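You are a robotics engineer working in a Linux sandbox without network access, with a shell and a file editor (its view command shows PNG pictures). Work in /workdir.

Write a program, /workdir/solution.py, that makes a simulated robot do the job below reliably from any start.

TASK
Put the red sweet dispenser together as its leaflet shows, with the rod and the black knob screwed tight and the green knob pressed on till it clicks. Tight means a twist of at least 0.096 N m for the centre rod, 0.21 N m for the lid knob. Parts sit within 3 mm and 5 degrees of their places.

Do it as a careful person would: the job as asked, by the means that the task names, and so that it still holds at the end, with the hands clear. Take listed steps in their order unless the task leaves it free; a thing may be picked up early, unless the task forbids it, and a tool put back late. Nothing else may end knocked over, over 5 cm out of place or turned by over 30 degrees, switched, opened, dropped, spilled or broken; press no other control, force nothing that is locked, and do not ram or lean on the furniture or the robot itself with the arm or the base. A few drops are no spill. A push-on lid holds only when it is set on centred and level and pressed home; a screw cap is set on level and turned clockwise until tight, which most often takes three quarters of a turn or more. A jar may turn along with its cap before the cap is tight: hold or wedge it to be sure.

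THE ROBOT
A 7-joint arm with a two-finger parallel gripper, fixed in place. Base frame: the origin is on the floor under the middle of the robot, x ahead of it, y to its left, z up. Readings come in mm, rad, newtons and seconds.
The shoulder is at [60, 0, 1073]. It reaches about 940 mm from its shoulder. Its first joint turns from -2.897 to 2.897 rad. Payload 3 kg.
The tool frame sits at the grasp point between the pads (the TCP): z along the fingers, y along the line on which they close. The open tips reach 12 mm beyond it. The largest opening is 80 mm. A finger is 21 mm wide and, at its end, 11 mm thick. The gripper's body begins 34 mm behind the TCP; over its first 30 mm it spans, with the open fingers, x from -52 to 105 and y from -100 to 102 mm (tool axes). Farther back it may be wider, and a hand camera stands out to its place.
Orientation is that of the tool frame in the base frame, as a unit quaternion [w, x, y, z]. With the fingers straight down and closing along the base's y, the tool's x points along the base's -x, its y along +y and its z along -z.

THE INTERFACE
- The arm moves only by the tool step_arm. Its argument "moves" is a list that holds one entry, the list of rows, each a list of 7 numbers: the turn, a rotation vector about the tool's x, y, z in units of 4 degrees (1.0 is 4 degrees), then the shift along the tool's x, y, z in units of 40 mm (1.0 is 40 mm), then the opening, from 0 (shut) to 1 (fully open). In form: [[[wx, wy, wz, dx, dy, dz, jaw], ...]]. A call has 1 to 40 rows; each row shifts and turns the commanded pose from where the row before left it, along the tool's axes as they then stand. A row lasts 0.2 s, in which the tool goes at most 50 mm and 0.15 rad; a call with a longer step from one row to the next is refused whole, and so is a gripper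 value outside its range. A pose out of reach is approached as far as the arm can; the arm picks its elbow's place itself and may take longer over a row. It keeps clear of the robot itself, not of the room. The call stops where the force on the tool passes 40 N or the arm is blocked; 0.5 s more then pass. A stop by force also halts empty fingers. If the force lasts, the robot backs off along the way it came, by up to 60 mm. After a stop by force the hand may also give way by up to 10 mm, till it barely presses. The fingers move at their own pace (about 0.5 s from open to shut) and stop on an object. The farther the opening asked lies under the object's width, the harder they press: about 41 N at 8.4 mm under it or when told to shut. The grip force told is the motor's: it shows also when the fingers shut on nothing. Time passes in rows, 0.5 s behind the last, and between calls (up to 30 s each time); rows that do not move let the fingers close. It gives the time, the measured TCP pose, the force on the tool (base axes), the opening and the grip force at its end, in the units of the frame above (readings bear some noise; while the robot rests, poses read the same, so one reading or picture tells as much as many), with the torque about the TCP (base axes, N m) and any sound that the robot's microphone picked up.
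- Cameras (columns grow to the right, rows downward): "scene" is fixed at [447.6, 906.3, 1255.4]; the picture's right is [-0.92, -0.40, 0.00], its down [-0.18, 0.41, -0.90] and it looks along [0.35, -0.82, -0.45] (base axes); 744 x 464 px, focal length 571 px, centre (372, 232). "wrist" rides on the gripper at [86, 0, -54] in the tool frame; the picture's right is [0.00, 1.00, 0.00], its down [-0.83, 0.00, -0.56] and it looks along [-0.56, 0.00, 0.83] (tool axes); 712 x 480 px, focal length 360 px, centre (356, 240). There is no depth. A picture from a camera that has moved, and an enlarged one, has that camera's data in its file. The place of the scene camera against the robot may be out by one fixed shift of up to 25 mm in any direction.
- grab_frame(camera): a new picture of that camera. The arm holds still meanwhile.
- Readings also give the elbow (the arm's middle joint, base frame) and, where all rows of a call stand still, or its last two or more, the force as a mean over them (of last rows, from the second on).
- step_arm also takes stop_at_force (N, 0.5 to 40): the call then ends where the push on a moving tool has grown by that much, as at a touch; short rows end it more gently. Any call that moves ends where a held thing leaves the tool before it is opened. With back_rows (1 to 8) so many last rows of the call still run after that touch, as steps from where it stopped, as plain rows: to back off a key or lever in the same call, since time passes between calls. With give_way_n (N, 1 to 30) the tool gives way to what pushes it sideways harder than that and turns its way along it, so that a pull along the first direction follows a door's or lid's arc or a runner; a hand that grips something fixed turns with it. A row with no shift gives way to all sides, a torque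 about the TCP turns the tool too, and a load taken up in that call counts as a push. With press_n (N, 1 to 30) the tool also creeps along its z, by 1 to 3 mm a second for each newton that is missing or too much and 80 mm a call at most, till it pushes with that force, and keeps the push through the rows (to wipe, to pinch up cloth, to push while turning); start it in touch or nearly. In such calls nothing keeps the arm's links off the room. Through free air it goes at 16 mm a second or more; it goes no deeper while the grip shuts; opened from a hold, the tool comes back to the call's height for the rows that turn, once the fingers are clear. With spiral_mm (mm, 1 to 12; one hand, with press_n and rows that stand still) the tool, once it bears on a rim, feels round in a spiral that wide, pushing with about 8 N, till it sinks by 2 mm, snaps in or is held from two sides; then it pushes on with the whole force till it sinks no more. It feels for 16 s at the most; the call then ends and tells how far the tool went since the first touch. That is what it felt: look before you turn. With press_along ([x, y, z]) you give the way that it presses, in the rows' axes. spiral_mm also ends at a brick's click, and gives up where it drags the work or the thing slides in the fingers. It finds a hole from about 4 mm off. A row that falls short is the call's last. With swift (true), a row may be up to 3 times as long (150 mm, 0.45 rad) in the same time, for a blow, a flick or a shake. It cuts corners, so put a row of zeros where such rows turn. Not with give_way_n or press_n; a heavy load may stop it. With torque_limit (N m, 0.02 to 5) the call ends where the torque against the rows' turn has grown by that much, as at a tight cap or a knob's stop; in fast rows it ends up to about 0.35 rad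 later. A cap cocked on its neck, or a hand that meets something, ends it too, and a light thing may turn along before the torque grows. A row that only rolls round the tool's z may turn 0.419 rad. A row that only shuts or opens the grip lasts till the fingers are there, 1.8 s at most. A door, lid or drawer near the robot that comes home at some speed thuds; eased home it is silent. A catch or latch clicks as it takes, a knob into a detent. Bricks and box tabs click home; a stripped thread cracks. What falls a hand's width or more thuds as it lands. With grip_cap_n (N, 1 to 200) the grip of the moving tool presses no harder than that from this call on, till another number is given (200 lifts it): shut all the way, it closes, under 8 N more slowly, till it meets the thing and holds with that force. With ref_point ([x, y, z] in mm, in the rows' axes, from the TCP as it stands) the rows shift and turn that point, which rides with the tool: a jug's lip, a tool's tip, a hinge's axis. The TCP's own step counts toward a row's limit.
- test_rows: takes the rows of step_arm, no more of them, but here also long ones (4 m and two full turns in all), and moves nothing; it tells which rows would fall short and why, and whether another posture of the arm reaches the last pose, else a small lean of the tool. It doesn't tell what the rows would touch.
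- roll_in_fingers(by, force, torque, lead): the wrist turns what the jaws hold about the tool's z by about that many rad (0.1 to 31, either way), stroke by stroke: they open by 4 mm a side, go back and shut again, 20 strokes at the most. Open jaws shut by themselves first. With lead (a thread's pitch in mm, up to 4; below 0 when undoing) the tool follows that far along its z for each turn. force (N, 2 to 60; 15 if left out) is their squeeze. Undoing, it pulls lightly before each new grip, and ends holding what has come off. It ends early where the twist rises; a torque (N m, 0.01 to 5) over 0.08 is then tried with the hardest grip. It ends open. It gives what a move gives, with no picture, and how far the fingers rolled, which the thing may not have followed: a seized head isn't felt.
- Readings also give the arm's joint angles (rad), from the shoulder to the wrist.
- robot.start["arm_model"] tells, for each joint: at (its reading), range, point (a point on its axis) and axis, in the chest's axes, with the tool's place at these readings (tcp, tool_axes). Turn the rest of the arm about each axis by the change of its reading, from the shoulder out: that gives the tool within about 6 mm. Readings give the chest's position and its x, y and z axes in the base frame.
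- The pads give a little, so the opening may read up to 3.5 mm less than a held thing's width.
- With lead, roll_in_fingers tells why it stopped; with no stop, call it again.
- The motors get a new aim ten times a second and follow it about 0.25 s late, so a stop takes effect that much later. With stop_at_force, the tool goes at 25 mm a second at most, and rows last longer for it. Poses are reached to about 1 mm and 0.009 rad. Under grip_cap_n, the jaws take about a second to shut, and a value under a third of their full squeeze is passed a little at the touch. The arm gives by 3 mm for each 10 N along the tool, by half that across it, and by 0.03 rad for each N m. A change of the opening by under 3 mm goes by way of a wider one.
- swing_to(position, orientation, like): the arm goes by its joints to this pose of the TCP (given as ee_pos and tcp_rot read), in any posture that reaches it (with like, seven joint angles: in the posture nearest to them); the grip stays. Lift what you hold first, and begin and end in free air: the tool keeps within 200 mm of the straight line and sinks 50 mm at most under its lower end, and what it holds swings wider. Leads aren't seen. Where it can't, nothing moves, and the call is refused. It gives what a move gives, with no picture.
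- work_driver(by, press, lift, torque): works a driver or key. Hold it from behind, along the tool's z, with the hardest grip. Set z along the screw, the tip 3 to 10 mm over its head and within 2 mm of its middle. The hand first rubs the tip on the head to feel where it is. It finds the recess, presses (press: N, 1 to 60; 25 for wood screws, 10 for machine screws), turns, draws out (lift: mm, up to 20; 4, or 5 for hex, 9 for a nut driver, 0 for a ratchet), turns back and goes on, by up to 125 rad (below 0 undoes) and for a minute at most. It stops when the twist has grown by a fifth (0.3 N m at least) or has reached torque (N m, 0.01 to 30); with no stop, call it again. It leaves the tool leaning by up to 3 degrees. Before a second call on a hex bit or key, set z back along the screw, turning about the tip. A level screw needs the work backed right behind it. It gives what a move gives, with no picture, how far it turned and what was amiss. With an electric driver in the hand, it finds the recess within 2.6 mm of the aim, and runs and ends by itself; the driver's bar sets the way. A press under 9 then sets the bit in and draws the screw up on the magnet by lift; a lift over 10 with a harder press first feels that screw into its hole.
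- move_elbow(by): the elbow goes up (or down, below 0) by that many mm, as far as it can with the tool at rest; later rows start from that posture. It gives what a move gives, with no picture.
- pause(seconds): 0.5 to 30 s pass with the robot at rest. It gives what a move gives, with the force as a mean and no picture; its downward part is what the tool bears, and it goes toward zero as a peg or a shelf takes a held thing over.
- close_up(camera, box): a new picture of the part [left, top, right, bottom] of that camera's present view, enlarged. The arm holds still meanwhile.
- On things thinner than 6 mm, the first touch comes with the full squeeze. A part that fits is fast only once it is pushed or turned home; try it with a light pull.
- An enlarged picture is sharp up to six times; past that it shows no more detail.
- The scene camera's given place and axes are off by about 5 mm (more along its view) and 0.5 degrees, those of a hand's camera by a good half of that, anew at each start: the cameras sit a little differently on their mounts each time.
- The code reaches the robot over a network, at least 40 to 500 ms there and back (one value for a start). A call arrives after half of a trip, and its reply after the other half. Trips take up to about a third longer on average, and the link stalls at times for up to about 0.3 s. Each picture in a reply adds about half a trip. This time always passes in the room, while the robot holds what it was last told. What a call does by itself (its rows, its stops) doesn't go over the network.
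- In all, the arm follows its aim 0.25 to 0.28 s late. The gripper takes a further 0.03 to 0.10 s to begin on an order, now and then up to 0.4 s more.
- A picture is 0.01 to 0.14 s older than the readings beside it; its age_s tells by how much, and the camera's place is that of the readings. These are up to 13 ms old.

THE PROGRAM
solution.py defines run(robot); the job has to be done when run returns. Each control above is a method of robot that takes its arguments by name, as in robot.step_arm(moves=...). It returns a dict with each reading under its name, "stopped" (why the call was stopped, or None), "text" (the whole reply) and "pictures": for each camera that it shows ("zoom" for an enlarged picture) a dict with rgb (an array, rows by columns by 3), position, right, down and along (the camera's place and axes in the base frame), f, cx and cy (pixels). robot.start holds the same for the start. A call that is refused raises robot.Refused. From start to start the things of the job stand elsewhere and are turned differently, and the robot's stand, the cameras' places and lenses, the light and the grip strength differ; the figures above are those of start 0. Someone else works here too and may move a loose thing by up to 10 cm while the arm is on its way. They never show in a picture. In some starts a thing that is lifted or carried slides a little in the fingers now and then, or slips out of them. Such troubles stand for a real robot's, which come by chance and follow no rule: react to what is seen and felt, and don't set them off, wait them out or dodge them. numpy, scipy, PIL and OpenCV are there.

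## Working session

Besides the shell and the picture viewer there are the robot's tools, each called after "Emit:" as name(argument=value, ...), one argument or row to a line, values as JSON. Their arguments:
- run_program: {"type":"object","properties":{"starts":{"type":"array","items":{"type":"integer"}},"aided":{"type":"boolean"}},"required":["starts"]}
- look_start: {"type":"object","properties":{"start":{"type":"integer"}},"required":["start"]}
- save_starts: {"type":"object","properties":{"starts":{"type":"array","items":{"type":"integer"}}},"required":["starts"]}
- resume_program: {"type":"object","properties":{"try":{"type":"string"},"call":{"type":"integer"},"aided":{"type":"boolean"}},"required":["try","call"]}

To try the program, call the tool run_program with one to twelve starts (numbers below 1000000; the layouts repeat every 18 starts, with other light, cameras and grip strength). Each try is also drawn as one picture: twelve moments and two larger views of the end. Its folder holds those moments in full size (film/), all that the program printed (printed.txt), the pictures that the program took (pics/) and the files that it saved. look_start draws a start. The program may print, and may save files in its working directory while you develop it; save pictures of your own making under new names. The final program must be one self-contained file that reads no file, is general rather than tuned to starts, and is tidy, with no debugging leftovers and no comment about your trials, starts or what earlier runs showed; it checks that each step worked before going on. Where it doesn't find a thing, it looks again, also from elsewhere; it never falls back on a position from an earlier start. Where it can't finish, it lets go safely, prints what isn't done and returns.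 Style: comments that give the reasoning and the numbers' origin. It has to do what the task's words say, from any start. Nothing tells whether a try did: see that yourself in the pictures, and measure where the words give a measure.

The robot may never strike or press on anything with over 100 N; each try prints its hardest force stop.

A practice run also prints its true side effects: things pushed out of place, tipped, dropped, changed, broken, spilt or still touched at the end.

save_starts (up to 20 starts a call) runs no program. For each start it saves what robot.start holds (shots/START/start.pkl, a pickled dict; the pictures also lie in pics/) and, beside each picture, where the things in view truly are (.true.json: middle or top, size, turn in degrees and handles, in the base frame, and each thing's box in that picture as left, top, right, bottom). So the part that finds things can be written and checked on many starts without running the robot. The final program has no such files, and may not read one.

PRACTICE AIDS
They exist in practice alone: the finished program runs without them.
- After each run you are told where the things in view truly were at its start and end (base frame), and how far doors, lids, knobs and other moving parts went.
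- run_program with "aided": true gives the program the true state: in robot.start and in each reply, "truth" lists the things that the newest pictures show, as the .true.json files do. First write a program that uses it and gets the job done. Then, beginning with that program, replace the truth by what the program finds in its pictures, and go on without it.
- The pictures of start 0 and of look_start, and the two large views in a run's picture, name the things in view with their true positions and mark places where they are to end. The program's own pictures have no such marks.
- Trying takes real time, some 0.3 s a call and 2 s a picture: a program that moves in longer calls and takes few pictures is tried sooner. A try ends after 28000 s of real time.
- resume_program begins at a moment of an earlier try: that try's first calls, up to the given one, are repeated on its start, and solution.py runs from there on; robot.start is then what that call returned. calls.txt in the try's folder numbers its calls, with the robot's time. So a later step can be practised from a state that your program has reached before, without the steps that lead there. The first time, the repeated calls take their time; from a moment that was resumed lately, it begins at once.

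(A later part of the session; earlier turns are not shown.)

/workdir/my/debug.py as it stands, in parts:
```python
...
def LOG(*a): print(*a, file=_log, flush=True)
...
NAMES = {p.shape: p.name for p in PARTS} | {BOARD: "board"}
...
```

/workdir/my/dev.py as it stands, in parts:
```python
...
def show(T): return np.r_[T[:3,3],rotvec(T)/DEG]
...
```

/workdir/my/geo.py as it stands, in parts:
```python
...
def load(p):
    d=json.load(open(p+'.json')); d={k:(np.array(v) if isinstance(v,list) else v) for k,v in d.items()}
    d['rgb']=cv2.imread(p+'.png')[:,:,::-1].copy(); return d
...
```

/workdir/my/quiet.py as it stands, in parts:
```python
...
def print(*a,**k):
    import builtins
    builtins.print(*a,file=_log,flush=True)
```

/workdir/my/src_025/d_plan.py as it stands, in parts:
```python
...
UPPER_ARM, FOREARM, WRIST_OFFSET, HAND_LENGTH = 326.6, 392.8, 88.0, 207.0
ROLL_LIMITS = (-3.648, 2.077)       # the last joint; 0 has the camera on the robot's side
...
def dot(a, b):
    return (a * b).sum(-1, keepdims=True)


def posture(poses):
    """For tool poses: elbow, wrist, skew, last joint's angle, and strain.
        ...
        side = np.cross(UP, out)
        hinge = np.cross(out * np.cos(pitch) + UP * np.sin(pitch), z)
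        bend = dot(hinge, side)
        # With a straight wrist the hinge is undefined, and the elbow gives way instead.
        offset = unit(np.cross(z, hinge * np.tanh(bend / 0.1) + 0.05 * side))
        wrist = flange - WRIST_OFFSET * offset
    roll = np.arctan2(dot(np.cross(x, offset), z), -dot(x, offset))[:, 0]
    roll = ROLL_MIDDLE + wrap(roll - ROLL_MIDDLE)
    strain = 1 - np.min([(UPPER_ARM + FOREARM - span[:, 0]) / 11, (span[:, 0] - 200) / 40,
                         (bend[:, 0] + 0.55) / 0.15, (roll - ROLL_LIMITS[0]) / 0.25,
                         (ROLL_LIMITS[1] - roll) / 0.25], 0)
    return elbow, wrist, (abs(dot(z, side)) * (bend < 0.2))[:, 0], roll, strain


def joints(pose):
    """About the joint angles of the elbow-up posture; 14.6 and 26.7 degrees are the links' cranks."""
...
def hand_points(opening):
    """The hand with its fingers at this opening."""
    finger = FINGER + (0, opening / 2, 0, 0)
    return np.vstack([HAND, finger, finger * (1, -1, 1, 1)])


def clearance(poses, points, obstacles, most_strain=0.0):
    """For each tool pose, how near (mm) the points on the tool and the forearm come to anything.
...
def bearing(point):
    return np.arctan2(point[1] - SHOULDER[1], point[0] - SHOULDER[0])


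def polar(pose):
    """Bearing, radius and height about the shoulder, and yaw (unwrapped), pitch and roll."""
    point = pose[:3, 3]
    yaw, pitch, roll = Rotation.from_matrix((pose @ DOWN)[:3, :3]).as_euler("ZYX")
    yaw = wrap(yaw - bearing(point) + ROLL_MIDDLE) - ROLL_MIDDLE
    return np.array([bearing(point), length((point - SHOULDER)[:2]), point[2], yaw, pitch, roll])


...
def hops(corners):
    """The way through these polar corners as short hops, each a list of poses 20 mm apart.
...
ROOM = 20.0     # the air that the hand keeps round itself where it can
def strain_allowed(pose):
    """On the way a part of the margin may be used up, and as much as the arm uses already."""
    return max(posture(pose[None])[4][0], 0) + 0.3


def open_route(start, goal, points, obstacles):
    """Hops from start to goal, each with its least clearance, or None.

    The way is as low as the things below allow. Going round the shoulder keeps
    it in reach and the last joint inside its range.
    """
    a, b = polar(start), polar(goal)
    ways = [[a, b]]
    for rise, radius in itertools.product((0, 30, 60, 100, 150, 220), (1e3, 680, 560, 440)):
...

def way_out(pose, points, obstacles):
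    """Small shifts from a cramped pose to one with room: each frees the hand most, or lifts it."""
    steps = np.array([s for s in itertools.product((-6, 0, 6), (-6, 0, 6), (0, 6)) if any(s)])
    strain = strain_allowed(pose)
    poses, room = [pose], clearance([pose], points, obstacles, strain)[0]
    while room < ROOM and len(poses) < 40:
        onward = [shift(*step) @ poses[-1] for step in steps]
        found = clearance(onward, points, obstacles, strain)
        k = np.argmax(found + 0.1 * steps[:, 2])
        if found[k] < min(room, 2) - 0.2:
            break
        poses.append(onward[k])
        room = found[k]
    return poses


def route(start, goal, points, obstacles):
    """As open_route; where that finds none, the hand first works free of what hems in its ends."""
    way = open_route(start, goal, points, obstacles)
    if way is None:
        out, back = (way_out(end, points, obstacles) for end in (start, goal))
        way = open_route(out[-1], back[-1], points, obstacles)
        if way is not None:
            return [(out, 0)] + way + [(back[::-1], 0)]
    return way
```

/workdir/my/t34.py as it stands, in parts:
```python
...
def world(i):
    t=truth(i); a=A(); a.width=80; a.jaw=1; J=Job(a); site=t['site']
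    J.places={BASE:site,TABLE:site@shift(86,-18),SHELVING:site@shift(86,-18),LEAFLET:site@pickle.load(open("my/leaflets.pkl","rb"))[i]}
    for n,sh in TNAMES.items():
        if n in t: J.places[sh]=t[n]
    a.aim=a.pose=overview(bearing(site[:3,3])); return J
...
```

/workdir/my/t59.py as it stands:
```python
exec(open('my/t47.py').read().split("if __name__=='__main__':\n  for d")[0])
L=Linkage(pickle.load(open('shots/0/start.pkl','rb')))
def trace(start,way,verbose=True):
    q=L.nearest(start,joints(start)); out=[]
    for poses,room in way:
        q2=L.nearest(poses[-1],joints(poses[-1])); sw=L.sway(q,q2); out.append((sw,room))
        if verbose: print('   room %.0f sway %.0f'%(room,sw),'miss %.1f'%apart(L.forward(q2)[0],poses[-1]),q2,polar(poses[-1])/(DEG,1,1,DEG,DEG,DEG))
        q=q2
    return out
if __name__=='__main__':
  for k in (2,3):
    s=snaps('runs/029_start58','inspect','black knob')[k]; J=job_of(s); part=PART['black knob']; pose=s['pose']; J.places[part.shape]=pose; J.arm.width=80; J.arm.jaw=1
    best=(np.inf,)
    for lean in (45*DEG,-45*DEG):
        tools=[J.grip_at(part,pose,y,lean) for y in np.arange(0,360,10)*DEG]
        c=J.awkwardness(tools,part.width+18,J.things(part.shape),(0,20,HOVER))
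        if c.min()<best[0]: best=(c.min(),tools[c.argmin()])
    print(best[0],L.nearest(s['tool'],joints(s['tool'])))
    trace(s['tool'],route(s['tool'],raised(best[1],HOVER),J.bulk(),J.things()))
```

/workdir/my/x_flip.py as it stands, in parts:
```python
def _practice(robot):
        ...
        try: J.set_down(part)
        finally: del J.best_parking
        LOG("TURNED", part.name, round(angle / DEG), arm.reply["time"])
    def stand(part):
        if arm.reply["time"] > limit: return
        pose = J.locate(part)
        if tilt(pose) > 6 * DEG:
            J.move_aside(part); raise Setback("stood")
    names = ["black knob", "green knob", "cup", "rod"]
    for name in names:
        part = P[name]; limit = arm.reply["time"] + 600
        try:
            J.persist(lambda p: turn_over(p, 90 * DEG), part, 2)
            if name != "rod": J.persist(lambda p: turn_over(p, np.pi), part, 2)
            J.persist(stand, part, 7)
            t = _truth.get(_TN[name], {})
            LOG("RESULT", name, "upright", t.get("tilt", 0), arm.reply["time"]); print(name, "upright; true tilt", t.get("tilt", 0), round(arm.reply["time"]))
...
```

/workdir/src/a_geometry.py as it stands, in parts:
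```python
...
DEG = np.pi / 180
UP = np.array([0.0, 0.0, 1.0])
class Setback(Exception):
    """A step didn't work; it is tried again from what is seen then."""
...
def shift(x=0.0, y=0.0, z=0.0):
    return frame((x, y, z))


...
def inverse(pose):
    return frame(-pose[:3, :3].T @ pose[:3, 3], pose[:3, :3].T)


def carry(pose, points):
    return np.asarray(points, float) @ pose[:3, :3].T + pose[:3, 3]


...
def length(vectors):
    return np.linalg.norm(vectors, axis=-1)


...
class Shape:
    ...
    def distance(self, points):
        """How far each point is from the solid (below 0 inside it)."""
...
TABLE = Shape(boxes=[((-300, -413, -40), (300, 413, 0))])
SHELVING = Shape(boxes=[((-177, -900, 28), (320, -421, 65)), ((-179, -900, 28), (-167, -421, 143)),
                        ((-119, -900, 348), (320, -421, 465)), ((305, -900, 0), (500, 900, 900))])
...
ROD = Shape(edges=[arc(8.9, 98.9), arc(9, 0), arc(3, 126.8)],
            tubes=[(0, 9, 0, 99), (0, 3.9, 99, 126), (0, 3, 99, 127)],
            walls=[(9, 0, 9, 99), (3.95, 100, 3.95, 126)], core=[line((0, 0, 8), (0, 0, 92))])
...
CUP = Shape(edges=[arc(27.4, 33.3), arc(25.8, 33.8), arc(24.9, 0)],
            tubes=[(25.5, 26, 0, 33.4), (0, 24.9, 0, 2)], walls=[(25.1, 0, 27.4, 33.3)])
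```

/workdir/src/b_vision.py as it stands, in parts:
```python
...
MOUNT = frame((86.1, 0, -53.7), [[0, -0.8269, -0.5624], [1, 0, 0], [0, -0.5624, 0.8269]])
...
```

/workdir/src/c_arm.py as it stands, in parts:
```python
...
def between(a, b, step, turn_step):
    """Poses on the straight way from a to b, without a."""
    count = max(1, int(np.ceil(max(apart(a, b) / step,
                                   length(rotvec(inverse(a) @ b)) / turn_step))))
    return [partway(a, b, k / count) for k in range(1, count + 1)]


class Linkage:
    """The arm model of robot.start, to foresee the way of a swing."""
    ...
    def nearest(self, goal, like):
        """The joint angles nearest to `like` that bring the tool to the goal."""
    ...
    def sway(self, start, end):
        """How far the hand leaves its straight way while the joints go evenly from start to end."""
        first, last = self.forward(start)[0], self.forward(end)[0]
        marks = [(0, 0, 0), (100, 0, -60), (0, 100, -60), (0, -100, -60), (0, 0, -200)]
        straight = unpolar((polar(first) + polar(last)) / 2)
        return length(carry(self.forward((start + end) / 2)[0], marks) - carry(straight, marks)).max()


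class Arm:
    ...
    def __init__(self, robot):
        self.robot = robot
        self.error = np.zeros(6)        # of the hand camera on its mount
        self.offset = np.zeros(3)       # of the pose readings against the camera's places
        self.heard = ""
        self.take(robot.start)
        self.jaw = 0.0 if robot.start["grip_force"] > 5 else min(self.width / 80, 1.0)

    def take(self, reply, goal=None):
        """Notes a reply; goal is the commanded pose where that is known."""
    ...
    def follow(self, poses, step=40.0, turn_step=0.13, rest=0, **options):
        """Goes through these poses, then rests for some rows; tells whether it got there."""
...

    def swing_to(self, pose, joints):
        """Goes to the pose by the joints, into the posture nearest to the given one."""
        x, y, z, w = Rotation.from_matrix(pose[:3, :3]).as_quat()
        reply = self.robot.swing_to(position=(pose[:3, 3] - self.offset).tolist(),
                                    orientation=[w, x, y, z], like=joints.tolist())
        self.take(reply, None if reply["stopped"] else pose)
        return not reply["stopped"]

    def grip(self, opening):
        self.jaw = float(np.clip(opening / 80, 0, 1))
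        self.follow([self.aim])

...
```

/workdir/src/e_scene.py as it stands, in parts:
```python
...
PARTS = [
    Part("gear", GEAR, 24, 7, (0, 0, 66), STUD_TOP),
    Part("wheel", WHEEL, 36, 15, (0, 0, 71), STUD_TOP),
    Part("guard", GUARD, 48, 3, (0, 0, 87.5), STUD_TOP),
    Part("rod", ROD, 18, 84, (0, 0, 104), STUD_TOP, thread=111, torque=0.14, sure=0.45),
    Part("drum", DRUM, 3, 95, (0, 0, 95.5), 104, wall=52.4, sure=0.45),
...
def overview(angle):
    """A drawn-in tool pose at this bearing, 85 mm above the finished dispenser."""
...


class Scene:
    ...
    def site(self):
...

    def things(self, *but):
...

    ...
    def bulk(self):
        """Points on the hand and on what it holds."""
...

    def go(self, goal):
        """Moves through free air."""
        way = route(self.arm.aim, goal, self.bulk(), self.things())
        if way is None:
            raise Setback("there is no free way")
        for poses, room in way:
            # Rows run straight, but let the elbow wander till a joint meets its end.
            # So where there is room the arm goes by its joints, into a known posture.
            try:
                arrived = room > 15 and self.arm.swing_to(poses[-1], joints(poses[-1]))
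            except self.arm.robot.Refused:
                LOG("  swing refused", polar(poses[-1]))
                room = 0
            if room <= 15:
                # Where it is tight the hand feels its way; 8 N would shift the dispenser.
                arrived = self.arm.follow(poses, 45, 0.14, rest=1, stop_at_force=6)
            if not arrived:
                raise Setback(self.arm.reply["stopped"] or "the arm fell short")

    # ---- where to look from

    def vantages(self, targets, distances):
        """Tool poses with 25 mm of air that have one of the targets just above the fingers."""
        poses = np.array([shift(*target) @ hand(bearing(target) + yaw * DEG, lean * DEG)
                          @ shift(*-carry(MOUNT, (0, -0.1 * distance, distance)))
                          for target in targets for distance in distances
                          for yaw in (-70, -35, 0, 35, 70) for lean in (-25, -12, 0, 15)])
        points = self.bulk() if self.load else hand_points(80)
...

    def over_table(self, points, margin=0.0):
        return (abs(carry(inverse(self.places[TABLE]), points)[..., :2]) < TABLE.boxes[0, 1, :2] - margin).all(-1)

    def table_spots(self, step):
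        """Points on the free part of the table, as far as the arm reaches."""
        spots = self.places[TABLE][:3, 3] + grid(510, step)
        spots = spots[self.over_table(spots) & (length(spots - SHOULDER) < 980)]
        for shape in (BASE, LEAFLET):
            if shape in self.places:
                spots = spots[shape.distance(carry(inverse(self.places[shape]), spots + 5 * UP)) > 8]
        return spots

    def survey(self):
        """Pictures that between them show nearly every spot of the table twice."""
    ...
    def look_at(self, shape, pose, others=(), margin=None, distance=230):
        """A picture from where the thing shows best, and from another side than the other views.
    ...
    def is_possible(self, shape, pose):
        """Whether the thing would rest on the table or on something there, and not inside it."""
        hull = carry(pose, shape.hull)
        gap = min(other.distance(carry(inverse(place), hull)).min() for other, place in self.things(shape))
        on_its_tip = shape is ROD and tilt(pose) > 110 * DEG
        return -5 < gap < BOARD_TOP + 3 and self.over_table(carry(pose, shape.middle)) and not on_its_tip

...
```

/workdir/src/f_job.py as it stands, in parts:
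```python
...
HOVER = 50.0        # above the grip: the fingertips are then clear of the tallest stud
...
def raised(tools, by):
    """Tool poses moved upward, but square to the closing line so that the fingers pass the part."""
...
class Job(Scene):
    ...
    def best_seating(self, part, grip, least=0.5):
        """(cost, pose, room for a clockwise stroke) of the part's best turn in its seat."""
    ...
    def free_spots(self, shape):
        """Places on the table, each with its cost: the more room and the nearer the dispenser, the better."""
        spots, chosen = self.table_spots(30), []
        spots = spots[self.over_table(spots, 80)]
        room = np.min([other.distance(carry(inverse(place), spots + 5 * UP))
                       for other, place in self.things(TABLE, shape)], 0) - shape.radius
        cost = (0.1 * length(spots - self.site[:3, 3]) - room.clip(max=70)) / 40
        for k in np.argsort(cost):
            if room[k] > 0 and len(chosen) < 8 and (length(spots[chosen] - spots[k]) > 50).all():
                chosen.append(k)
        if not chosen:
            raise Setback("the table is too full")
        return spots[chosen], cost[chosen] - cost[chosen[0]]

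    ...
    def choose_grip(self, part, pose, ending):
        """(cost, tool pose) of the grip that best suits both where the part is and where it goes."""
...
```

```bash
cd /workdir && export OMP_NUM_THREADS=1 OPENBLAS_NUM_THREADS=1; python3 - <<'E'
def sub(f,a,b):
    s=open(f).read(); assert s.count(a)==1,(f,a,s.count(a)); open(f,'w').write(s.replace(a,b))
sub('src/d_plan.py','''    strain = 1 - np.min([(UPPER_ARM + FOREARM - span[:, 0]) / 11, (span[:, 0] - 200) / 40,
                         (bend[:, 0] + 0.55) / 0.15, (roll - ROLL_LIMITS[0]) / 0.25,
                         (ROLL_LIMITS[1] - roll) / 0.25], 0)
    return elbow, wrist, (abs(dot(z, side)) * (bend < 0.2))[:, 0], roll, strain
''','''    span, bend, sideways = span[:, 0], bend[:, 0], abs(dot(z, side))[:, 0]
    strain = 1 - np.min([(UPPER_ARM + FOREARM - span) / 11, (span - 200) / 40, (bend + 0.55) / 0.15,
                         np.maximum(bend / 0.25, (0.45 - sideways) / 0.15),
                         (roll - ROLL_LIMITS[0]) / 0.25, (ROLL_LIMITS[1] - roll) / 0.25], 0)
    return elbow, wrist, sideways * (bend < 0.2), roll, strain
''')
E
cat > my/t60.py <<'E'
exec(open('my/t59.py').read().split("if __name__=='__main__':\n  for k")[0])
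for i in map(int,sys.argv[1].split(',')):
    J=world(i); out=[]; t0=time.time(); S=[]; edge=[]
    def go(goal):
        w=route(J.arm.aim,goal,J.bulk(),J.things())
        if w is None: out.append('NOWAY')
        else:
            S.extend(trace(J.arm.aim,w,False))
            if J.load:
                P=carry(inverse(J.places[TABLE]),np.array([p[:3,3] for h,_ in w for p in h])); m=(TABLE.boxes[0,1,:2]-abs(P[:,:2])).min(1)
                edge.append('%d/%d'%(m.min(),m[0]))
        J.arm.aim=J.arm.pose=goal
    class V: pass
    def look_from(v,*b):
        go(v); o=V(); o.eye=carry(v,MOUNT[:3,3]); return o
    J.look_from=look_from
    J.survey()
    for k,p in enumerate(PARTS):
        if p.shape in J.places:
            pose=J.places[p.shape]; v=J.look_at(p.shape,pose); J.look_at(p.shape,pose,[v])
            c,tool=J.choose_grip(p,pose,J.best_seating)
            if tool is None: out.append('%s PARK'%p.name[:3])
            else:
                g=inverse(pose)@tool; c2,seat,st=J.best_seating(p,g); go(raised(tool,HOVER))
                J.load=(p.shape,inverse(g)); del J.places[p.shape]; J.arm.width=p.width; J.arm.jaw=0; J.arm.aim=shift(z=40)@tool
                go(shift(*(-6 if p.shape is CUP else 0)*J.site[:3,0]+(p.entry-p.seat[2,3]+18)*UP)@seat@g)
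                J.load=None; J.arm.width=80; J.arm.jaw=1; J.arm.aim=raised(seat@g,HOVER)
                out.append('%s %.1f/%d'%(p.name[:3],c,round(polar(tool)[4]/DEG)))
            J.places.pop(p.shape,None)
        J.fitted.append(p)
    S=np.array(S); sw=S[S[:,1]>15]
    print(i,'; '.join(out),'| hops',len(S),'rows',len(S)-len(sw),'sway pct',np.percentile(sw[:,0],[50,90,100]).round(),'over',[(round(a),round(b)) for a,b in sw if a>b-3],'edge',' '.join(edge),round(time.time()-t0))
E
(timeout 570 python3 -u my/t60.py 0,1,2,3,4,5,6,7,8 > my/o1.txt 2>&1 & timeout 570 python3 -u my/t60.py 9,10,11,12,13,14,15,16,17 > my/o2.txt 2>&1; wait); cat my/o1.txt my/o2.txt
```

```text
0 gea 1.0/-10; whe 0.1/0; gua 0.3/0; rod 0.9/-5; dru 1.3/-30; lid 0.7/20; bla PARK; gre 1.5/-25; cup 0.6/-15 | hops 98 rows 4 sway pct [ 4. 13. 39.] over [] edge 50/50 88/88 117/117 129/129 72/72 184/246 79/146 83/100 49
1 gea 0.4/0; whe 0.1/0; gua 0.5/0; rod 0.4/0; dru 0.8/-10; lid 0.1/0; bla PARK; gre 1.4/-25; cup 0.6/-15 | hops 95 rows 3 sway pct [ 4. 15. 27.] over [(17, 20), (18, 18)] edge 161/161 55/55 58/58 138/138 73/73 214/226 54/54 52/52 54
2 gea 0.4/0; whe 0.2/0; gua 0.4/0; NOWAY; rod 0.9/5; dru 0.8/-10; lid 0.3/10; bla 0.6/0; gre 3.3/50; cup 0.9/-15 | hops 101 rows 5 sway pct [ 4. 12. 21.] over [] edge 137/137 67/67 120/120 83/83 74/74 214/231 138/138 214/275 35/88 53
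3 gea 0.5/0; whe 0.1/0; gua 0.4/0; rod 0.4/0; dru 0.5/0; lid 0.0/0; bla 0.6/0; gre 1.6/-25; cup 0.7/-15 | hops 94 rows 3 sway pct [ 4. 16. 23.] over [] edge 117/117 46/46 55/55 151/151 49/49 189/189 135/135 59/59 12/75 49
4 gea 0.6/0; whe 0.1/0; gua 0.8/0; rod 0.4/0; dru 0.5/0; lid 0.2/5; bla 0.7/0; gre 1.8/-25; cup 0.9/-15 | hops 100 rows 2 sway pct [ 4. 11. 27.] over [] edge 182/182 115/115 156/156 155/155 40/40 214/254 63/91 35/35 82/82 44
5 gea 0.4/0; whe 0.1/0; gua 0.3/0; rod 0.4/0; dru 0.5/0; lid 0.4/15; bla 0.7/0; gre 1.9/-25; cup 1.0/-15 | hops 111 rows 5 sway pct [ 3. 12. 27.] over [] edge 113/113 66/66 88/88 150/150 55/55 213/245 176/176 29/37 29/106 40
6 gea 0.4/0; whe 0.1/0; gua 0.3/0; rod 0.8/5; dru 0.5/0; lid 0.5/15; bla PARK; gre PARK; cup 0.9/-20 | hops 97 rows 5 sway pct [ 3. 10. 22.] over [] edge 98/98 69/69 98/98 83/83 62/62 213/248 29/99 42
7 gea 0.4/0; whe 0.1/0; gua 0.3/0; rod 0.4/0; dru 1.0/-20; lid 0.4/10; bla 0.6/0; gre 1.4/-25; cup 0.7/-15 | hops 112 rows 3 sway pct [ 4. 12. 24.] over [(20, 18)] edge 79/79 80/80 84/84 -2/105 64/64 197/236 174/174 90/90 -26/57 57
8 gea 0.4/0; whe 0.1/0; gua 0.5/0; rod 0.4/0; dru 0.5/0; lid 0.3/10; bla 0.6/0; gre 1.7/-20; cup 0.7/-15 | hops 94 rows 4 sway pct [ 4. 10. 22.] over [] edge 104/104 72/72 110/110 135/135 52/52 214/238 193/193 131/131 88/88 44
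9 gea 0.4/0; whe 0.1/0; gua 0.3/0; rod 0.4/0; dru 0.6/0; lid 0.1/5; bla 0.8/0; gre 1.6/-25; cup 0.7/-15 | hops 100 rows 2 sway pct [ 4. 14. 29.] over [(29, 18)] edge 165/165 93/93 94/94 102/118 58/58 214/216 95/95 160/160 63/63 57
10 gea 0.5/0; whe 0.1/0; gua 0.3/0; rod 0.4/0; dru 1.1/-25; lid 0.4/10; bla 1.6/-5; gre 1.6/-20; cup 0.6/-15 | hops 105 rows 5 sway pct [ 4. 12. 22.] over [] edge 139/139 102/102 142/142 124/124 74/74 214/246 54/54 23/23 28/80 46
11 gea 0.5/0; whe 0.2/0; gua 0.2/0; rod 0.5/0; dru 0.5/0; lid 0.4/15; bla PARK; gre 1.8/-25; cup 0.8/-20 | hops 104 rows 3 sway pct [ 4. 16. 26.] over [(19, 17)] edge 151/151 92/92 71/71 97/113 52/52 214/241 214/267 50/53 38
12 gea 0.5/0; whe 0.1/0; gua 0.4/0; rod 0.4/0; dru 0.6/0; lid 0.5/15; bla 0.6/0; gre 1.6/-25; cup 1.0/-15 | hops 116 rows 5 sway pct [ 3. 13. 28.] over [(28, 26), (26, 29)] edge 191/191 86/86 89/89 40/102 104/104 213/241 55/55 16/16 29/97 37
13 gea 0.4/0; whe 0.1/0; gua 0.2/0; rod 0.4/0; dru 0.9/-20; lid 0.0/0; bla 1.0/0; gre 1.5/-20; cup 0.7/-15 | hops 105 rows 6 sway pct [ 3. 11. 23.] over [] edge 115/115 86/86 134/134 -7/87 34/34 211/211 172/172 20/20 -32/1 42
14 gea 0.5/0; whe 0.1/0; gua 0.4/0; rod 0.5/0; dru 0.6/0; lid 0.4/10; bla PARK; gre 1.6/-25; cup 0.6/-15 | hops 105 rows 3 sway pct [ 4. 15. 30.] over [(30, 18)] edge 130/130 91/91 129/129 -4/95 83/83 214/249 146/146 -3/138 35
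15 gea 0.4/0; whe 0.1/0; gua 0.5/0; rod 0.4/0; dru 0.5/0; lid 0.7/20; bla 1.4/0; gre 1.6/-25; cup 1.1/-15 | hops 107 rows 4 sway pct [ 3. 11. 23.] over [] edge 75/75 98/98 131/131 72/112 69/69 214/239 72/73 95/246 52/52 52
16 gea 0.5/0; whe 0.2/0; gua 0.4/0; rod 0.4/0; dru 0.6/0; lid 0.8/20; bla 0.6/0; gre 1.5/-25; cup 1.0/-15 | hops 101 rows 3 sway pct [ 4. 11. 23.] over [(23, 23)] edge 193/193 45/45 126/126 142/142 96/96 214/246 119/119 26/26 13/123 38
17 gea 0.4/0; whe 0.1/0; gua 0.3/0; rod 1.0/-5; dru 0.5/0; lid 0.5/15; bla 0.6/0; gre 2.7/-15; cup 0.8/-20 | hops 106 rows 5 sway pct [ 4. 11. 22.] over [(22, 23)] edge 69/69 62/62 94/94 63/63 58/58 213/246 38/38 58/58 83/162 43
```

```bash
cd /workdir && export OMP_NUM_THREADS=1 OPENBLAS_NUM_THREADS=1; cat > my/t61.py <<'E'
exec(open('my/t59.py').read().split("if __name__=='__main__':\n  for k")[0])
src=open('src/d_plan.py').read()
exec(src.replace("np.maximum(bend / 0.25, (0.45 - sideways) / 0.15),","").replace("return elbow, wrist, sideways * (bend < 0.2), roll, strain","global BS; BS=(bend,sideways); return elbow, wrist, sideways * (bend < 0.2), roll, strain"))
for i in map(int,sys.argv[1].split(',')):
    J=world(i)
    for k,p in enumerate(PARTS):
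        if p.shape in J.places and p.name in('green knob','cup','drum'):
            pose=J.places[p.shape]; c,tool=J.choose_grip(p,pose,J.best_seating)
            if tool is not None:
                g=inverse(pose)@tool; c2,seat,st=J.best_seating(p,g); T=np.array([tool,raised(tool,50),seat@g,raised(seat@g,75)]); posture(T)
                print(i,p.name,round(c,1),round(polar(tool)[4]/DEG),np.round(BS,2).tolist(),L.nearest(T[2],joints(T[2])))
        J.places.pop(p.shape,None); J.fitted.append(p)
E
(timeout 570 python3 -u my/t61.py 2,17 > my/o1.txt 2>&1 & timeout 570 python3 -u my/t61.py 4,5,9 > my/o2.txt 2>&1; wait); cat my/o1.txt my/o2.txt
```

```text
2 drum 0.8 -10 [[0.84, 0.87, 0.55, 0.68], [0.12, 0.12, 0.0, 0.0]] [ 1.11  0.26  0.    2.13  0.01  0.58 -0.02]
2 green knob 3.1 55 [[0.23, 0.25, 0.42, 0.46], [0.81, 0.81, 0.81, 0.81]] [0.33 0.7  0.36 1.9  0.9  1.   0.74]
2 cup 0.9 -15 [[0.23, 0.31, -0.07, 0.1], [0.2, 0.2, 0.05, 0.03]] [ 1.2   0.47 -0.08  2.49  0.14 -0.08  0.04]
17 drum 0.5 0 [[0.83, 0.87, 0.71, 0.82], [0.0, 0.0, 0.0, 0.0]] [-0.4   0.21  0.    2.15  0.    0.78  0.03]
17 green knob 2.7 -15 [[0.33, 0.39, 0.44, 0.56], [0.2, 0.2, 0.26, 0.26]] [-0.85  0.43  0.15  2.23  0.42  0.5  -1.86]
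17 cup 0.8 -20 [[0.0, 0.08, -0.3, -0.1], [0.01, 0.01, 0.0, 0.01]] [-0.42  0.44 -0.    2.66  0.01 -0.31  0.01]
4 drum 0.5 0 [[0.61, 0.68, 0.67, 0.8], [0.0, 0.0, 0.0, 0.0]] [ 0.58  0.07  0.    2.34 -0.    0.73 -0.03]
4 green knob 1.8 -25 [[0.46, 0.49, 0.7, 0.78], [0.28, 0.28, 0.36, 0.36]] [ 0.11  0.52  0.13  2.03  0.4   0.88 -2.43]
4 cup 0.9 -15 [[0.2, 0.28, -0.24, -0.01], [0.07, 0.07, 0.08, 0.07]] [ 0.23  0.37  0.1   2.77 -0.16 -0.25 -0.13]
5 drum 0.5 0 [[0.92, 0.94, 0.76, 0.85], [0.0, 0.0, 0.0, 0.0]] [1.19 0.37 0.   1.91 0.   0.86 0.06]
5 green knob 1.9 -25 [[-0.35, -0.25, 0.46, 0.56], [0.06, 0.06, 0.42, 0.42]] [ 0.67  0.56  0.23  2.02  0.57  0.61 -1.97]
5 cup 1.0 -15 [[0.22, 0.3, -0.03, 0.13], [0.2, 0.21, 0.08, 0.05]] [ 1.37  0.49 -0.14  2.44  0.14 -0.04  0.15]
9 drum 0.6 0 [[0.91, 0.93, 0.68, 0.8], [0.0, 0.0, 0.0, 0.0]] [ 0.3   0.12  0.    2.28 -0.    0.74 -0.05]
9 green knob 1.6 -25 [[-0.06, 0.01, 0.45, 0.57], [0.02, 0.01, 0.42, 0.42]] [-0.25  0.41  0.19  2.25  0.64  0.62 -2.2 ]
9 cup 0.7 -15 [[-0.33, -0.17, -0.22, 0.0], [0.01, 0.01, 0.03, 0.02]] [ 0.31  0.38 -0.04  2.73  0.06 -0.23  0.04]
```

```bash
cd /workdir && export OMP_NUM_THREADS=1 OPENBLAS_NUM_THREADS=1; grep -E "^grip (green|rod)|SETBACK|seated green" runs/024_start20/log.txt runs/019_start2/log.txt | cut -c1-170; cat > my/t62.py <<'E'
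exec(open('my/t59.py').read().split("if __name__=='__main__':\n  for k")[0])
J=world(2)
for p in PARTS[:3]: J.places.pop(p.shape); J.fitted.append(p)
p=PARTS[3]; pose=J.places[ROD]
print(show(inverse(J.site)@pose))
c,tool=J.choose_grip(p,pose,J.best_seating); print(c,polar(tool)/(DEG,1,1,DEG,DEG,DEG))
g=inverse(pose)@tool; c2,seat,st=J.best_seating(p,g)
P=hand_points(80)
for name,t,P in [('hover80',raised(tool,HOVER),hand_points(80)),('hover36',raised(tool,HOVER),hand_points(36))]:
    print(name,[(NAMES.get(s,'other'),clearance([t],P,[(s,q)],9)[0].round()) for s,q in J.things() if clearance([t],P,[(s,q)],9)[0]<25],posture(t[None])[4])
print(route(overview(bearing(pose[:3,3])),raised(tool,HOVER),hand_points(80),J.things()) is None)
J.load=(p.shape,inverse(g)); del J.places[p.shape]; J.arm.width=p.width; J.arm.jaw=0
a=shift(z=40)@tool; b=shift(z=p.entry-p.seat[2,3]+18)@seat@g
print(route(a,b,J.bulk(),J.things()) is None, polar(b)/(DEG,1,1,DEG,DEG,DEG),clearance([a,b],J.bulk(),J.things(),9))
E
timeout 300 python3 -u my/t62.py
```

```text
runs/024_start20/log.txt:SETBACK guard it isn't where it was 79.9 [-93.1  174.45  66.81] 205.5
runs/024_start20/log.txt:grip green knob best_parking 0.7 [ 44.35 701.21 759.77 -14.35  15.     0.  ]
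runs/024_start20/log.txt:grip rod best_seating 0.92 [ 26.49 670.08 850.32  43.51   5.     0.  ]
runs/024_start20/log.txt:grip green knob best_seating 3.12 [  44.34  701.56  761.38 -114.34   50.     -0.  ]
runs/024_start20/log.txt:seated green knob 0.97 [ 0.37  0.1   0.2   0.57  0.21 -0.  ] true[-0.3 -0.5 -0.6] 744.7
runs/019_start2/log.txt:grip rod best_seating 0.64 [ 26.46 669.43 849.39   3.54   0.     0.  ]
runs/019_start2/log.txt:SETBACK drum it doesn't go in 3.0 [-19.19  48.11 232.92] 688.8
runs/019_start2/log.txt:grip green knob best_seating 3.66 [ 44.33 700.3  760.29  25.67 -20.     0.  ]
runs/019_start2/log.txt:SETBACK green knob the fingers met something 51.9 [ 109.78 -162.99   76.62] 999.1
runs/019_start2/log.txt:grip green knob best_seating 5.66 [ 44.38 700.51 760.29  25.62 -20.    -0.  ]
runs/019_start2/log.txt:SETBACK green knob the fingers met something 51.9 [ 113.53 -155.79   68.96] 1029.3
runs/019_start2/log.txt:grip green knob best_seating 7.64 [ 44.36 700.72 760.29  25.64 -20.     0.  ]
runs/019_start2/log.txt:SETBACK green knob the fingers met something 51.9 [ 114.47 -157.44   69.17] 1070.3
runs/019_start2/log.txt:grip green knob best_seating 9.67 [ 44.38 700.46 760.29  25.62 -20.     0.  ]
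runs/019_start2/log.txt:SETBACK green knob the fingers met something 52.0 [ 113.46 -156.41   68.9 ] 1102.8
runs/019_start2/log.txt:grip green knob best_seating 11.66 [ 44.37 700.48 760.29  25.63 -20.     0.  ]
runs/019_start2/log.txt:SETBACK green knob the fingers met something 52.0 [ 113.17 -157.37   69.15] 1134.6
runs/019_start2/log.txt:grip green knob best_seating 13.66 [ 44.36 700.42 760.29  25.64 -20.     0.  ]
runs/019_start2/log.txt:SETBACK green knob the fingers met something 52.3 [ 114.92 -156.41   69.03] 1168.4
runs/019_start2/log.txt:grip green knob best_seating 15.66 [ 44.37 700.58 760.29  25.63 -20.    -0.  ]
runs/019_start2/log.txt:SETBACK green knob the fingers met something 52.1 [ 114.   -157.01   68.97] 1202.5
runs/019_start2/log.txt:grip green knob best_seating 17.65 [ 44.36 700.55 760.29  25.64 -20.     0.  ]
runs/019_start2/log.txt:SETBACK green knob the fingers met something 52.0 [ 113.15 -157.39   69.16] 1236.4
[  43.94 -360.08   12.      0.      0.     -1.  ]
0.9259711999894688 [ 26.41 669.93 849.87  47.59   5.     0.  ]
hover80 [('other', 20.0)] [-2.24]
hover36 [('other', 20.0), ('rod', 18.0)] [-2.24]
True
False [ 58.92 608.94 966.37 186.08   5.     0.  ] [20.   18.88]
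```

```bash
cd /workdir && export OMP_NUM_THREADS=1 OPENBLAS_NUM_THREADS=1; sed -e "s/if w is None: out.append('NOWAY')/if w is None: out.append('NOWAY'); print(polar(J.arm.aim)\/(DEG,1,1,DEG,DEG,DEG),polar(goal)\/(DEG,1,1,DEG,DEG,DEG),bool(J.load),clearance([J.arm.aim,goal],J.bulk(),J.things(),9),posture(np.array([J.arm.aim,goal]))[2:]); pickle.dump((J.arm.aim,goal),open('my\/noway.pkl','wb'))/" my/t60.py > my/t63.py; timeout 300 python3 -u my/t63.py 2
```

```text
[ 29.5  684.33 993.33  66.91  25.     0.  ] [ 26.41 669.93 899.87  47.59   5.     0.  ] False [37.03 20.  ] (array([0., 0.]), array([-0.95, -0.77]), array([-2.65, -2.24]))
2 gea 0.4/0; whe 0.2/0; gua 0.4/0; NOWAY; rod 0.9/5; dru 0.8/-10; lid 0.3/10; bla 0.6/0; gre 3.3/50; cup 0.9/-15 | hops 103 rows 5 sway pct [ 4. 12. 19.] over [] edge 137/137 67/67 120/120 83/83 74/74 214/231 138/138 214/275 35/88 67
```

```bash
cd /workdir && export OMP_NUM_THREADS=1 OPENBLAS_NUM_THREADS=1; cat > my/t64.py <<'E'
exec(open('my/t59.py').read().split("if __name__=='__main__':\n  for k")[0])
J=world(2)
for p in PARTS[:3]: J.places.pop(p.shape); J.fitted.append(p)
a,b=pickle.load(open('my/noway.pkl','rb')); P=hand_points(80)
poses=np.vstack(hops([polar(a),polar(b)]))
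print(clearance(poses,P,J.things(),9).round(),posture(poses)[4].round(1))
for s,q in J.things(): print(NAMES.get(s,'o'),clearance(poses,P,[(s,q)],9).round())
o=way_out(b,P,J.things()); print(len(o),len(way_out(a,P,J.things())))
t=poses[2]; pts=carry(t,P[:,:3]); d=SHELVING.distance(carry(inverse(J.places[SHELVING]),pts))-P[:,3]; print(P[d.argmin()],d.min(),carry(inverse(J.places[SHELVING]),pts[d.argmin()]))
E
timeout 300 python3 -u my/t64.py
```

```text
[35. 27. 19. 12.  0.  3. 16. 20.] [-2.7 -2.7 -2.7 -2.6 -2.6 -2.5 -2.4 -2.2]
o [234. 227. 220. 214. 208. 202. 197. 192.]
o [227. 216. 205. 193. 182. 171. 159. 148.]
o [35. 27. 19. 12.  0.  3. 16. 20.]
o [185. 190. 196. 202. 207. 211. 211. 210.]
drum [501. 507. 512. 516. 521. 524. 525. 527.]
lid [423. 419. 415. 412. 409. 407. 405. 403.]
cup [205. 194. 182. 170. 158. 146. 134. 122.]
rod [103.  91.  79.  68.  58.  48.  41.  38.]
black knob [215. 206. 197. 188. 178. 169. 159. 150.]
green knob [250. 242. 234. 227. 220. 213. 207. 202.]
board [215. 204. 193. 181. 170. 159. 147. 136.]
gear [273. 268. 263. 259. 256. 252. 250. 248.]
wheel [258. 253. 249. 245. 241. 238. 236. 234.]
guard [251. 247. 243. 239. 235. 233. 231. 229.]
1 1
[  32. -104. -125.    8.] 18.617682991487904 [  49.5  -394.4   347.12]
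```

```bash
cd /workdir && export OMP_NUM_THREADS=1 OPENBLAS_NUM_THREADS=1; python3 - <<'E'
def sub(f,a,b,n=1):
    s=open(f).read(); assert s.count(a)==n,(f,a,s.count(a)); open(f,'w').write(s.replace(a,b))
f='src/d_plan.py'
s=open(f).read()
i=s.index('def open_route'); j=s.index('def way_out')
s=s[:i]+'''def ways_between(a, b):
    """Lists of polar corners from a to b: straight, then ever higher, then with a step aside.

    Going round the shoulder keeps a way in reach and the last joint inside its range.
    """
    ways = []
    for rise, radius in itertools.product((0, 30, 60, 100, 150, 220), (1e3, 680, 560, 500, 440)):
        ups = [np.r_[p[:2], max(a[2], b[2]) + rise, p[3:]] for p in (a, b)]
        ins = [np.r_[p[0], min(p[1], radius), p[2:]] for p in ups]
        if radius < max(a[1], b[1]):
            ways += [[ups[0], *ins, ups[1]], ins]
        elif radius == 1e3:
            ways.append(ups)
    # Where a lean would fold the wrist too far on the way, the hand goes upright in between.
    ways += [[p * (1, 1, 1, 1, 0, 0) for p in way] for way in ways]
    for step in itertools.product((-0.1, 0.1, -0.25, 0.25), (0, -100), (0, 60)):
        ways.append([p + np.r_[step, 0, 0, 0] for p in (a, b)])
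    return [[a, *way, b] for way in [[]] + ways]


def open_route(start, goal, points, obstacles, dislike):
    """Hops from start to goal, each with its least clearance, or None.

    dislike rates places of the TCP in mm of room that are worth giving up to avoid them.
    """
    strain, ends = strain_allowed(start), np.array([start, goal])
    at_ends = clearance(ends, points, obstacles, strain)[:, None]
    best, best_shortfall = None, np.inf
    for way in map(hops, ways_between(polar(start), polar(goal)) if np.isfinite(at_ends).all() else []):
        if not way:
            return []
        poses = np.vstack(way)
        # Near the two ends there can't be more room than they have themselves.
        away = length(poses[:, :3, 3] - ends[:, None, :3, 3])
        wanted = (at_ends - 2 + 0.2 * away).min(0).clip(max=ROOM)
        needed = (at_ends.clip(0, 3) - 4 + 0.04 * away + (at_ends + 0.3 * away).clip(max=0)).min(0).clip(max=3)
        found = clearance(poses, points, obstacles, strain)
        shortfall = max((wanted - found).max(), dislike(poses[:, :3, 3]).max() - dislike(ends[:, :3, 3]).max() - 1)
        if shortfall < best_shortfall and (found > needed).all():
            least = np.minimum(found, np.r_[at_ends[0], found[:-1]])
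            least = np.minimum.reduceat(least, np.cumsum([0] + [len(hop) for hop in way[:-1]]))
            best, best_shortfall = list(zip(way, least)), shortfall
            if shortfall <= 0:
                break
    return best


'''+s[j:]
open(f,'w').write(s)
sub(f,'def route(start, goal, points, obstacles):','def route(start, goal, points, obstacles, dislike):')
sub(f,'way = open_route(start, goal, points, obstacles)\n','way = open_route(start, goal, points, obstacles, dislike)\n')
sub(f,'open_route(out[-1], back[-1], points, obstacles)','open_route(out[-1], back[-1], points, obstacles, dislike)')
f='src/e_scene.py'
s=open(f).read()
i=s.index('    def go(self, goal)'); j=s.index('    # ---- where to look from')
s=s[:i]+'''    def inset(self, points):
        """How far inside the table's edges these points are."""
        return (TABLE.boxes[0, 1, :2] - abs(carry(inverse(self.places[TABLE]), points)[..., :2])).min(-1)

    def overhang(self, points):
        """A part is carried over the table where that is possible, so that it isn't lost if it falls."""
        return bool(self.load) * (35 - self.inset(points)).clip(0) / 3

    def go(self, goal):
        """Moves through free air."""
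        way = route(self.arm.aim, goal, self.bulk(), self.things(), self.overhang)
        if way is None:
            raise Setback("there is no free way")
        for poses, room in way:
            # Rows run straight, but let the elbow wander till a joint meets its end.
            # So where there is room the arm goes by its joints, into a known posture.
            # Where it is tight the hand feels its way; 8 N would shift the dispenser.
            if not (room > 15 and self.arm.swing_to(poses[-1], room - 3)
                    or self.arm.follow(poses, 45, 0.14, rest=1, stop_at_force=6)):
                raise Setback(self.arm.reply["stopped"] or "the arm fell short")

'''+s[j:]
open(f,'w').write(s)
sub(f,'''    def over_table(self, points, margin=0.0):
        return (abs(carry(inverse(self.places[TABLE]), points)[..., :2]) < TABLE.boxes[0, 1, :2] - margin).all(-1)

''','')
sub(f,'spots[self.over_table(spots) & (','spots[(self.inset(spots) > 0) & (')
sub(f,'self.over_table(carry(pose, shape.middle))','self.inset(carry(pose, shape.middle)) > 0')
sub('src/f_job.py','self.over_table(spots, 80)','self.inset(spots) > 80')
f='src/c_arm.py'
s=open(f).read()
i=s.index('    def swing_to'); j=s.index('    def grip(')
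s=s[:i]+'''    def swing_to(self, pose, room):
        """Goes to the pose by the joints, unless the hand would stray farther than room on the way."""
        now = np.array(self.reply["joint angles"])
        for like in (joints(pose), now):
            angles = self.linkage.nearest(pose, like)
            if self.linkage.sway(now, angles) < room:
                x, y, z, w = Rotation.from_matrix(pose[:3, :3]).as_quat()
                try:
                    reply = self.robot.swing_to(position=(pose[:3, 3] - self.offset).tolist(),
                                                orientation=[w, x, y, z], like=angles.tolist())
                except self.robot.Refused:
                    LOG("  swing refused", polar(pose), angles)
                    continue
                self.take(reply, None if reply["stopped"] else pose)
                if abs(angles - reply["joint angles"]).max() > 0.1: LOG("  joints differ", angles, reply["joint angles"])
                if reply["stopped"]:
                    raise Setback(reply["stopped"])
                return True
            LOG("  sway", round(self.linkage.sway(now, angles)), round(room), now, angles)
        return False

'''+s[j:]
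open(f,'w').write(s)
sub(f,'''        self.robot = robot
''','''        self.robot, self.linkage = robot, Linkage(robot.start)
''')
E
sed -i 's/J.bulk(),J.things())/J.bulk(),J.things(),J.overhang)/' my/t60.py my/t59.py; sed -i "s/edge.append('%d\/%d'%(m.min(),m\[0\]))/edge.append('%d\/%d^%d'%(m.min(),m[0],P[:,2].max()))/" my/t60.py
(timeout 570 python3 -u my/t60.py 0,1,2,3,4,5,6,7,8 > my/o1.txt 2>&1 & timeout 570 python3 -u my/t60.py 9,10,11,12,13,14,15,16,17 > my/o2.txt 2>&1; wait); cat my/o1.txt my/o2.txt | sed 's/gea.*gua [0-9./-]*;//'
```

```text
0  rod 0.9/-5; dru 1.3/-30; lid 0.7/20; bla PARK; gre 1.5/-25; cup 0.6/-15 | hops 99 rows 4 sway pct [ 5. 13. 38.] over [] edge 50/50^180 88/88^186 117/117^174 129/129^256 72/72^383 184/246^305 79/146^109 83/100^70 54
1  rod 0.4/0; dru 0.8/-10; lid 0.1/0; bla PARK; gre 1.4/-25; cup 0.6/-15 | hops 93 rows 3 sway pct [ 4. 15. 45.] over [(17, 20), (45, 46)] edge 161/161^178 55/55^186 58/58^174 138/138^255 73/73^381 214/226^302 51/53^169 52/52^70 56
2  rod 0.9/5; dru 0.8/-10; lid 0.3/10; bla 0.6/0; gre 3.3/50; cup 0.9/-15 | hops 105 rows 4 sway pct [ 4. 12. 19.] over [] edge 137/137^178 67/67^186 120/120^174 84/84^286 74/74^381 214/231^304 138/138^294 214/275^110 35/88^70 65
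3  rod 0.4/0; dru 0.5/0; lid 0.0/0; bla 0.6/0; gre 1.6/-25; cup 0.7/-15 | hops 101 rows 2 sway pct [ 4. 13. 32.] over [] edge 117/117^178 46/46^186 55/55^174 151/151^255 49/49^380 189/189^302 135/135^294 59/59^109 91/91^290 63
4  rod 0.4/0; dru 0.5/0; lid 0.2/5; bla 0.7/0; gre 1.8/-25; cup 0.9/-15 | hops 101 rows 2 sway pct [ 5. 12. 22.] over [] edge 182/182^178 115/115^186 52/141^204 155/155^255 40/40^380 214/254^303 63/91^294 35/35^109 82/82^290 66
5  rod 0.4/0; dru 0.5/0; lid 0.4/15; bla 0.7/0; gre 1.9/-25; cup 1.0/-15 | hops 108 rows 4 sway pct [ 4. 12. 26.] over [] edge 113/113^178 66/66^186 88/88^174 150/150^255 55/55^380 213/245^304 176/176^294 33/33^139 84/104^220 52
6  rod 0.8/5; dru 0.5/0; lid 0.5/15; bla PARK; gre PARK; cup 0.9/-20 | hops 100 rows 4 sway pct [ 3. 10. 22.] over [] edge 98/98^178 69/69^186 98/98^174 83/83^286 62/62^380 213/248^304 84/108^70 55
7  rod 0.4/0; dru 1.0/-20; lid 0.4/10; bla 0.6/0; gre 1.4/-25; cup 0.7/-15 | hops 106 rows 3 sway pct [ 3. 12. 29.] over [] edge 79/79^178 80/80^186 84/84^174 114/114^285 64/64^382 197/236^424 174/174^294 46/83^169 28/58^70 69
8  rod 0.4/0; dru 0.5/0; lid 0.3/10; bla 0.6/0; gre 1.7/-20; cup 0.7/-15 | hops 95 rows 4 sway pct [ 4. 10. 22.] over [] edge 104/104^178 72/72^186 110/110^174 135/135^255 52/52^380 214/238^304 193/193^294 131/131^109 88/88^290 27
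9  rod 0.4/0; dru 0.6/0; lid 0.1/5; bla 0.8/0; gre 1.6/-25; cup 0.7/-15 | hops 98 rows 3 sway pct [ 3. 13. 24.] over [] edge 165/165^178 93/93^186 94/94^174 118/118^255 58/58^380 214/216^303 95/95^294 96/147^169 67/67^70 54
10  rod 0.4/0; dru 1.1/-25; lid 0.4/10; bla 1.6/-5; gre 1.6/-20; cup 0.6/-15 | hops 102 rows 5 sway pct [ 5. 12. 22.] over [] edge 139/139^178 102/102^186 142/142^174 124/124^255 74/74^383 214/246^304 54/54^295 23/23^109 28/80^70 53
11  rod 0.5/0; dru 0.5/0; lid 0.4/15; bla PARK; gre 1.8/-25; cup 0.8/-20 | hops 106 rows 3 sway pct [ 3. 15. 26.] over [(19, 17)] edge 151/151^178 92/92^186 71/71^174 113/113^255 52/52^380 214/241^304 170/267^109 50/53^100 49
12  rod 0.4/0; dru 0.6/0; lid 0.5/15; bla 0.6/0; gre 1.6/-25; cup 1.0/-15 | hops 112 rows 2 sway pct [ 3. 12. 28.] over [(28, 26), (26, 29)] edge 191/191^178 86/86^186 89/89^174 112/112^285 104/104^380 213/241^304 55/55^294 16/16^139 84/93^220 67
13  rod 0.4/0; dru 0.9/-20; lid 0.0/0; bla 1.0/0; gre 1.5/-20; cup 0.7/-15 | hops 97 rows 5 sway pct [ 3. 11. 19.] over [] edge 115/115^178 86/86^186 134/134^174 95/95^285 34/34^382 211/211^302 172/172^294 23/23^109 26/26^70 61
14  rod 0.5/0; dru 0.6/0; lid 0.4/10; bla PARK; gre 1.6/-25; cup 0.6/-15 | hops 97 rows 3 sway pct [ 4. 15. 24.] over [] edge 130/130^178 91/91^186 129/129^174 102/102^285 83/83^380 214/249^304 71/131^169 51/137^70 69
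15  rod 0.4/0; dru 0.5/0; lid 0.7/20; bla 1.4/0; gre 1.6/-25; cup 1.1/-15 | hops 105 rows 3 sway pct [ 4. 12. 23.] over [] edge 75/75^178 98/98^186 131/131^174 122/122^285 69/69^380 214/239^305 82/82^325 153/245^139 52/52^70 72
16  rod 0.4/0; dru 0.6/0; lid 0.8/20; bla 0.6/0; gre 1.5/-25; cup 1.0/-15 | hops 104 rows 3 sway pct [ 4. 11. 23.] over [(23, 23)] edge 193/193^178 45/45^186 126/126^174 142/142^255 96/96^380 214/246^305 119/119^295 26/26^139 66/123^70 43
17  rod 1.0/-5; dru 0.5/0; lid 0.5/15; bla 0.6/0; gre 2.7/-15; cup 0.8/-20 | hops 101 rows 5 sway pct [ 4. 11. 28.] over [(22, 23)] edge 69/69^178 62/62^186 94/94^174 63/63^256 58/58^380 213/246^304 38/38^294 58/58^108 83/162^70 28
```

```bash
cd /workdir && export OMP_NUM_THREADS=1 OPENBLAS_NUM_THREADS=1; python3 - <<'E'
def sub(f,a,b,n=1):
    s=open(f).read(); assert s.count(a)==n,(f,a,s.count(a)); open(f,'w').write(s.replace(a,b))
sub('src/d_plan.py','''        shortfall = max((wanted - found).max(), dislike(poses[:, :3, 3]).max() - dislike(ends[:, :3, 3]).max() - 1)
''','''        shortfall = (max((wanted - found).max(), 0)
                     + max(dislike(poses[:, :3, 3]).max() - dislike(ends[:, :3, 3]).max() - 1.5, 0))
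''')
sub('src/e_scene.py','''    def overhang(self, points):
        """A part is carried over the table where that is possible, so that it isn't lost if it falls."""
        return bool(self.load) * (35 - self.inset(points)).clip(0) / 3
''','''    def exposure(self, points):
        """A part is best carried low and over the table, so that it comes to no harm should it fall."""
        return bool(self.load) * ((35 - self.inset(points)).clip(0) / 3 + points[:, 2] / 25)
''')
sub('src/e_scene.py','self.overhang','self.exposure')
E
sed -i 's/J.overhang/J.exposure/' my/t60.py my/t59.py
(timeout 570 python3 -u my/t60.py 3,4,5,7,8 > my/o1.txt 2>&1 & timeout 570 python3 -u my/t60.py 12,13,14,16,9 > my/o2.txt 2>&1; wait); cat my/o1.txt my/o2.txt | sed 's/gea.*gua [0-9./-]*;//'
```

```text
3  rod 0.4/0; dru 0.5/0; lid 0.0/0; bla 0.6/0; gre 1.6/-25; cup 0.7/-15 | hops 96 rows 3 sway pct [ 4. 14. 23.] over [] edge 117/117^178 46/46^186 55/55^174 151/151^255 49/49^380 189/189^302 135/135^294 59/59^109 65/91^100 50
4  rod 0.4/0; dru 0.5/0; lid 0.2/5; bla 0.7/0; gre 1.8/-25; cup 0.9/-15 | hops 105 rows 2 sway pct [ 4. 10. 22.] over [] edge 182/182^178 115/115^186 52/141^204 155/155^255 40/40^380 214/254^303 63/91^294 35/35^109 78/82^220 45
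5  rod 0.4/0; dru 0.5/0; lid 0.4/15; bla 0.7/0; gre 1.9/-25; cup 1.0/-15 | hops 107 rows 5 sway pct [ 3. 13. 26.] over [] edge 113/113^178 66/66^186 88/88^174 150/150^255 55/55^380 213/245^304 176/176^294 33/33^139 29/106^70 44
7  rod 0.4/0; dru 1.0/-20; lid 0.4/10; bla 0.6/0; gre 1.4/-25; cup 0.7/-15 | hops 110 rows 3 sway pct [ 3. 13. 24.] over [(20, 18)] edge 79/79^178 80/80^186 84/84^174 101/113^225 64/64^382 87/234^274 174/174^294 90/90^109 28/58^70 55
8  rod 0.4/0; dru 0.5/0; lid 0.3/10; bla 0.6/0; gre 1.7/-20; cup 0.7/-15 | hops 91 rows 5 sway pct [ 3. 11. 22.] over [] edge 104/104^178 72/72^186 110/110^174 135/135^255 52/52^380 214/238^304 193/193^294 131/131^109 72/88^100 35
12  rod 0.4/0; dru 0.6/0; lid 0.5/15; bla 0.6/0; gre 1.6/-25; cup 1.0/-15 | hops 110 rows 3 sway pct [ 3. 12. 28.] over [(28, 26), (26, 29)] edge 191/191^178 86/86^186 89/89^174 112/112^285 104/104^380 213/241^304 55/55^294 21/21^109 29/97^70 57
13  rod 0.4/0; dru 0.9/-20; lid 0.0/0; bla 1.0/0; gre 1.5/-20; cup 0.7/-15 | hops 100 rows 5 sway pct [ 3. 12. 19.] over [] edge 115/115^178 86/86^186 134/134^174 95/95^225 34/34^382 211/211^302 172/172^294 23/23^109 26/26^70 53
14  rod 0.5/0; dru 0.6/0; lid 0.4/10; bla PARK; gre 1.6/-25; cup 0.6/-15 | hops 98 rows 3 sway pct [ 4. 14. 30.] over [(30, 18)] edge 130/130^178 91/91^186 129/129^174 102/102^285 83/83^380 214/249^304 146/146^109 51/137^70 60
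16  rod 0.4/0; dru 0.6/0; lid 0.8/20; bla 0.6/0; gre 1.5/-25; cup 1.0/-15 | hops 103 rows 3 sway pct [ 4. 12. 23.] over [(23, 23)] edge 193/193^178 45/45^186 126/126^174 142/142^255 96/96^380 214/246^305 119/119^295 27/27^109 66/123^70 33
9  rod 0.4/0; dru 0.6/0; lid 0.1/5; bla 0.8/0; gre 1.6/-25; cup 0.7/-15 | hops 98 rows 3 sway pct [ 4. 14. 24.] over [] edge 165/165^178 93/93^186 94/94^174 118/118^255 58/58^380 214/216^303 95/95^294 96/144^109 67/67^70 35
```

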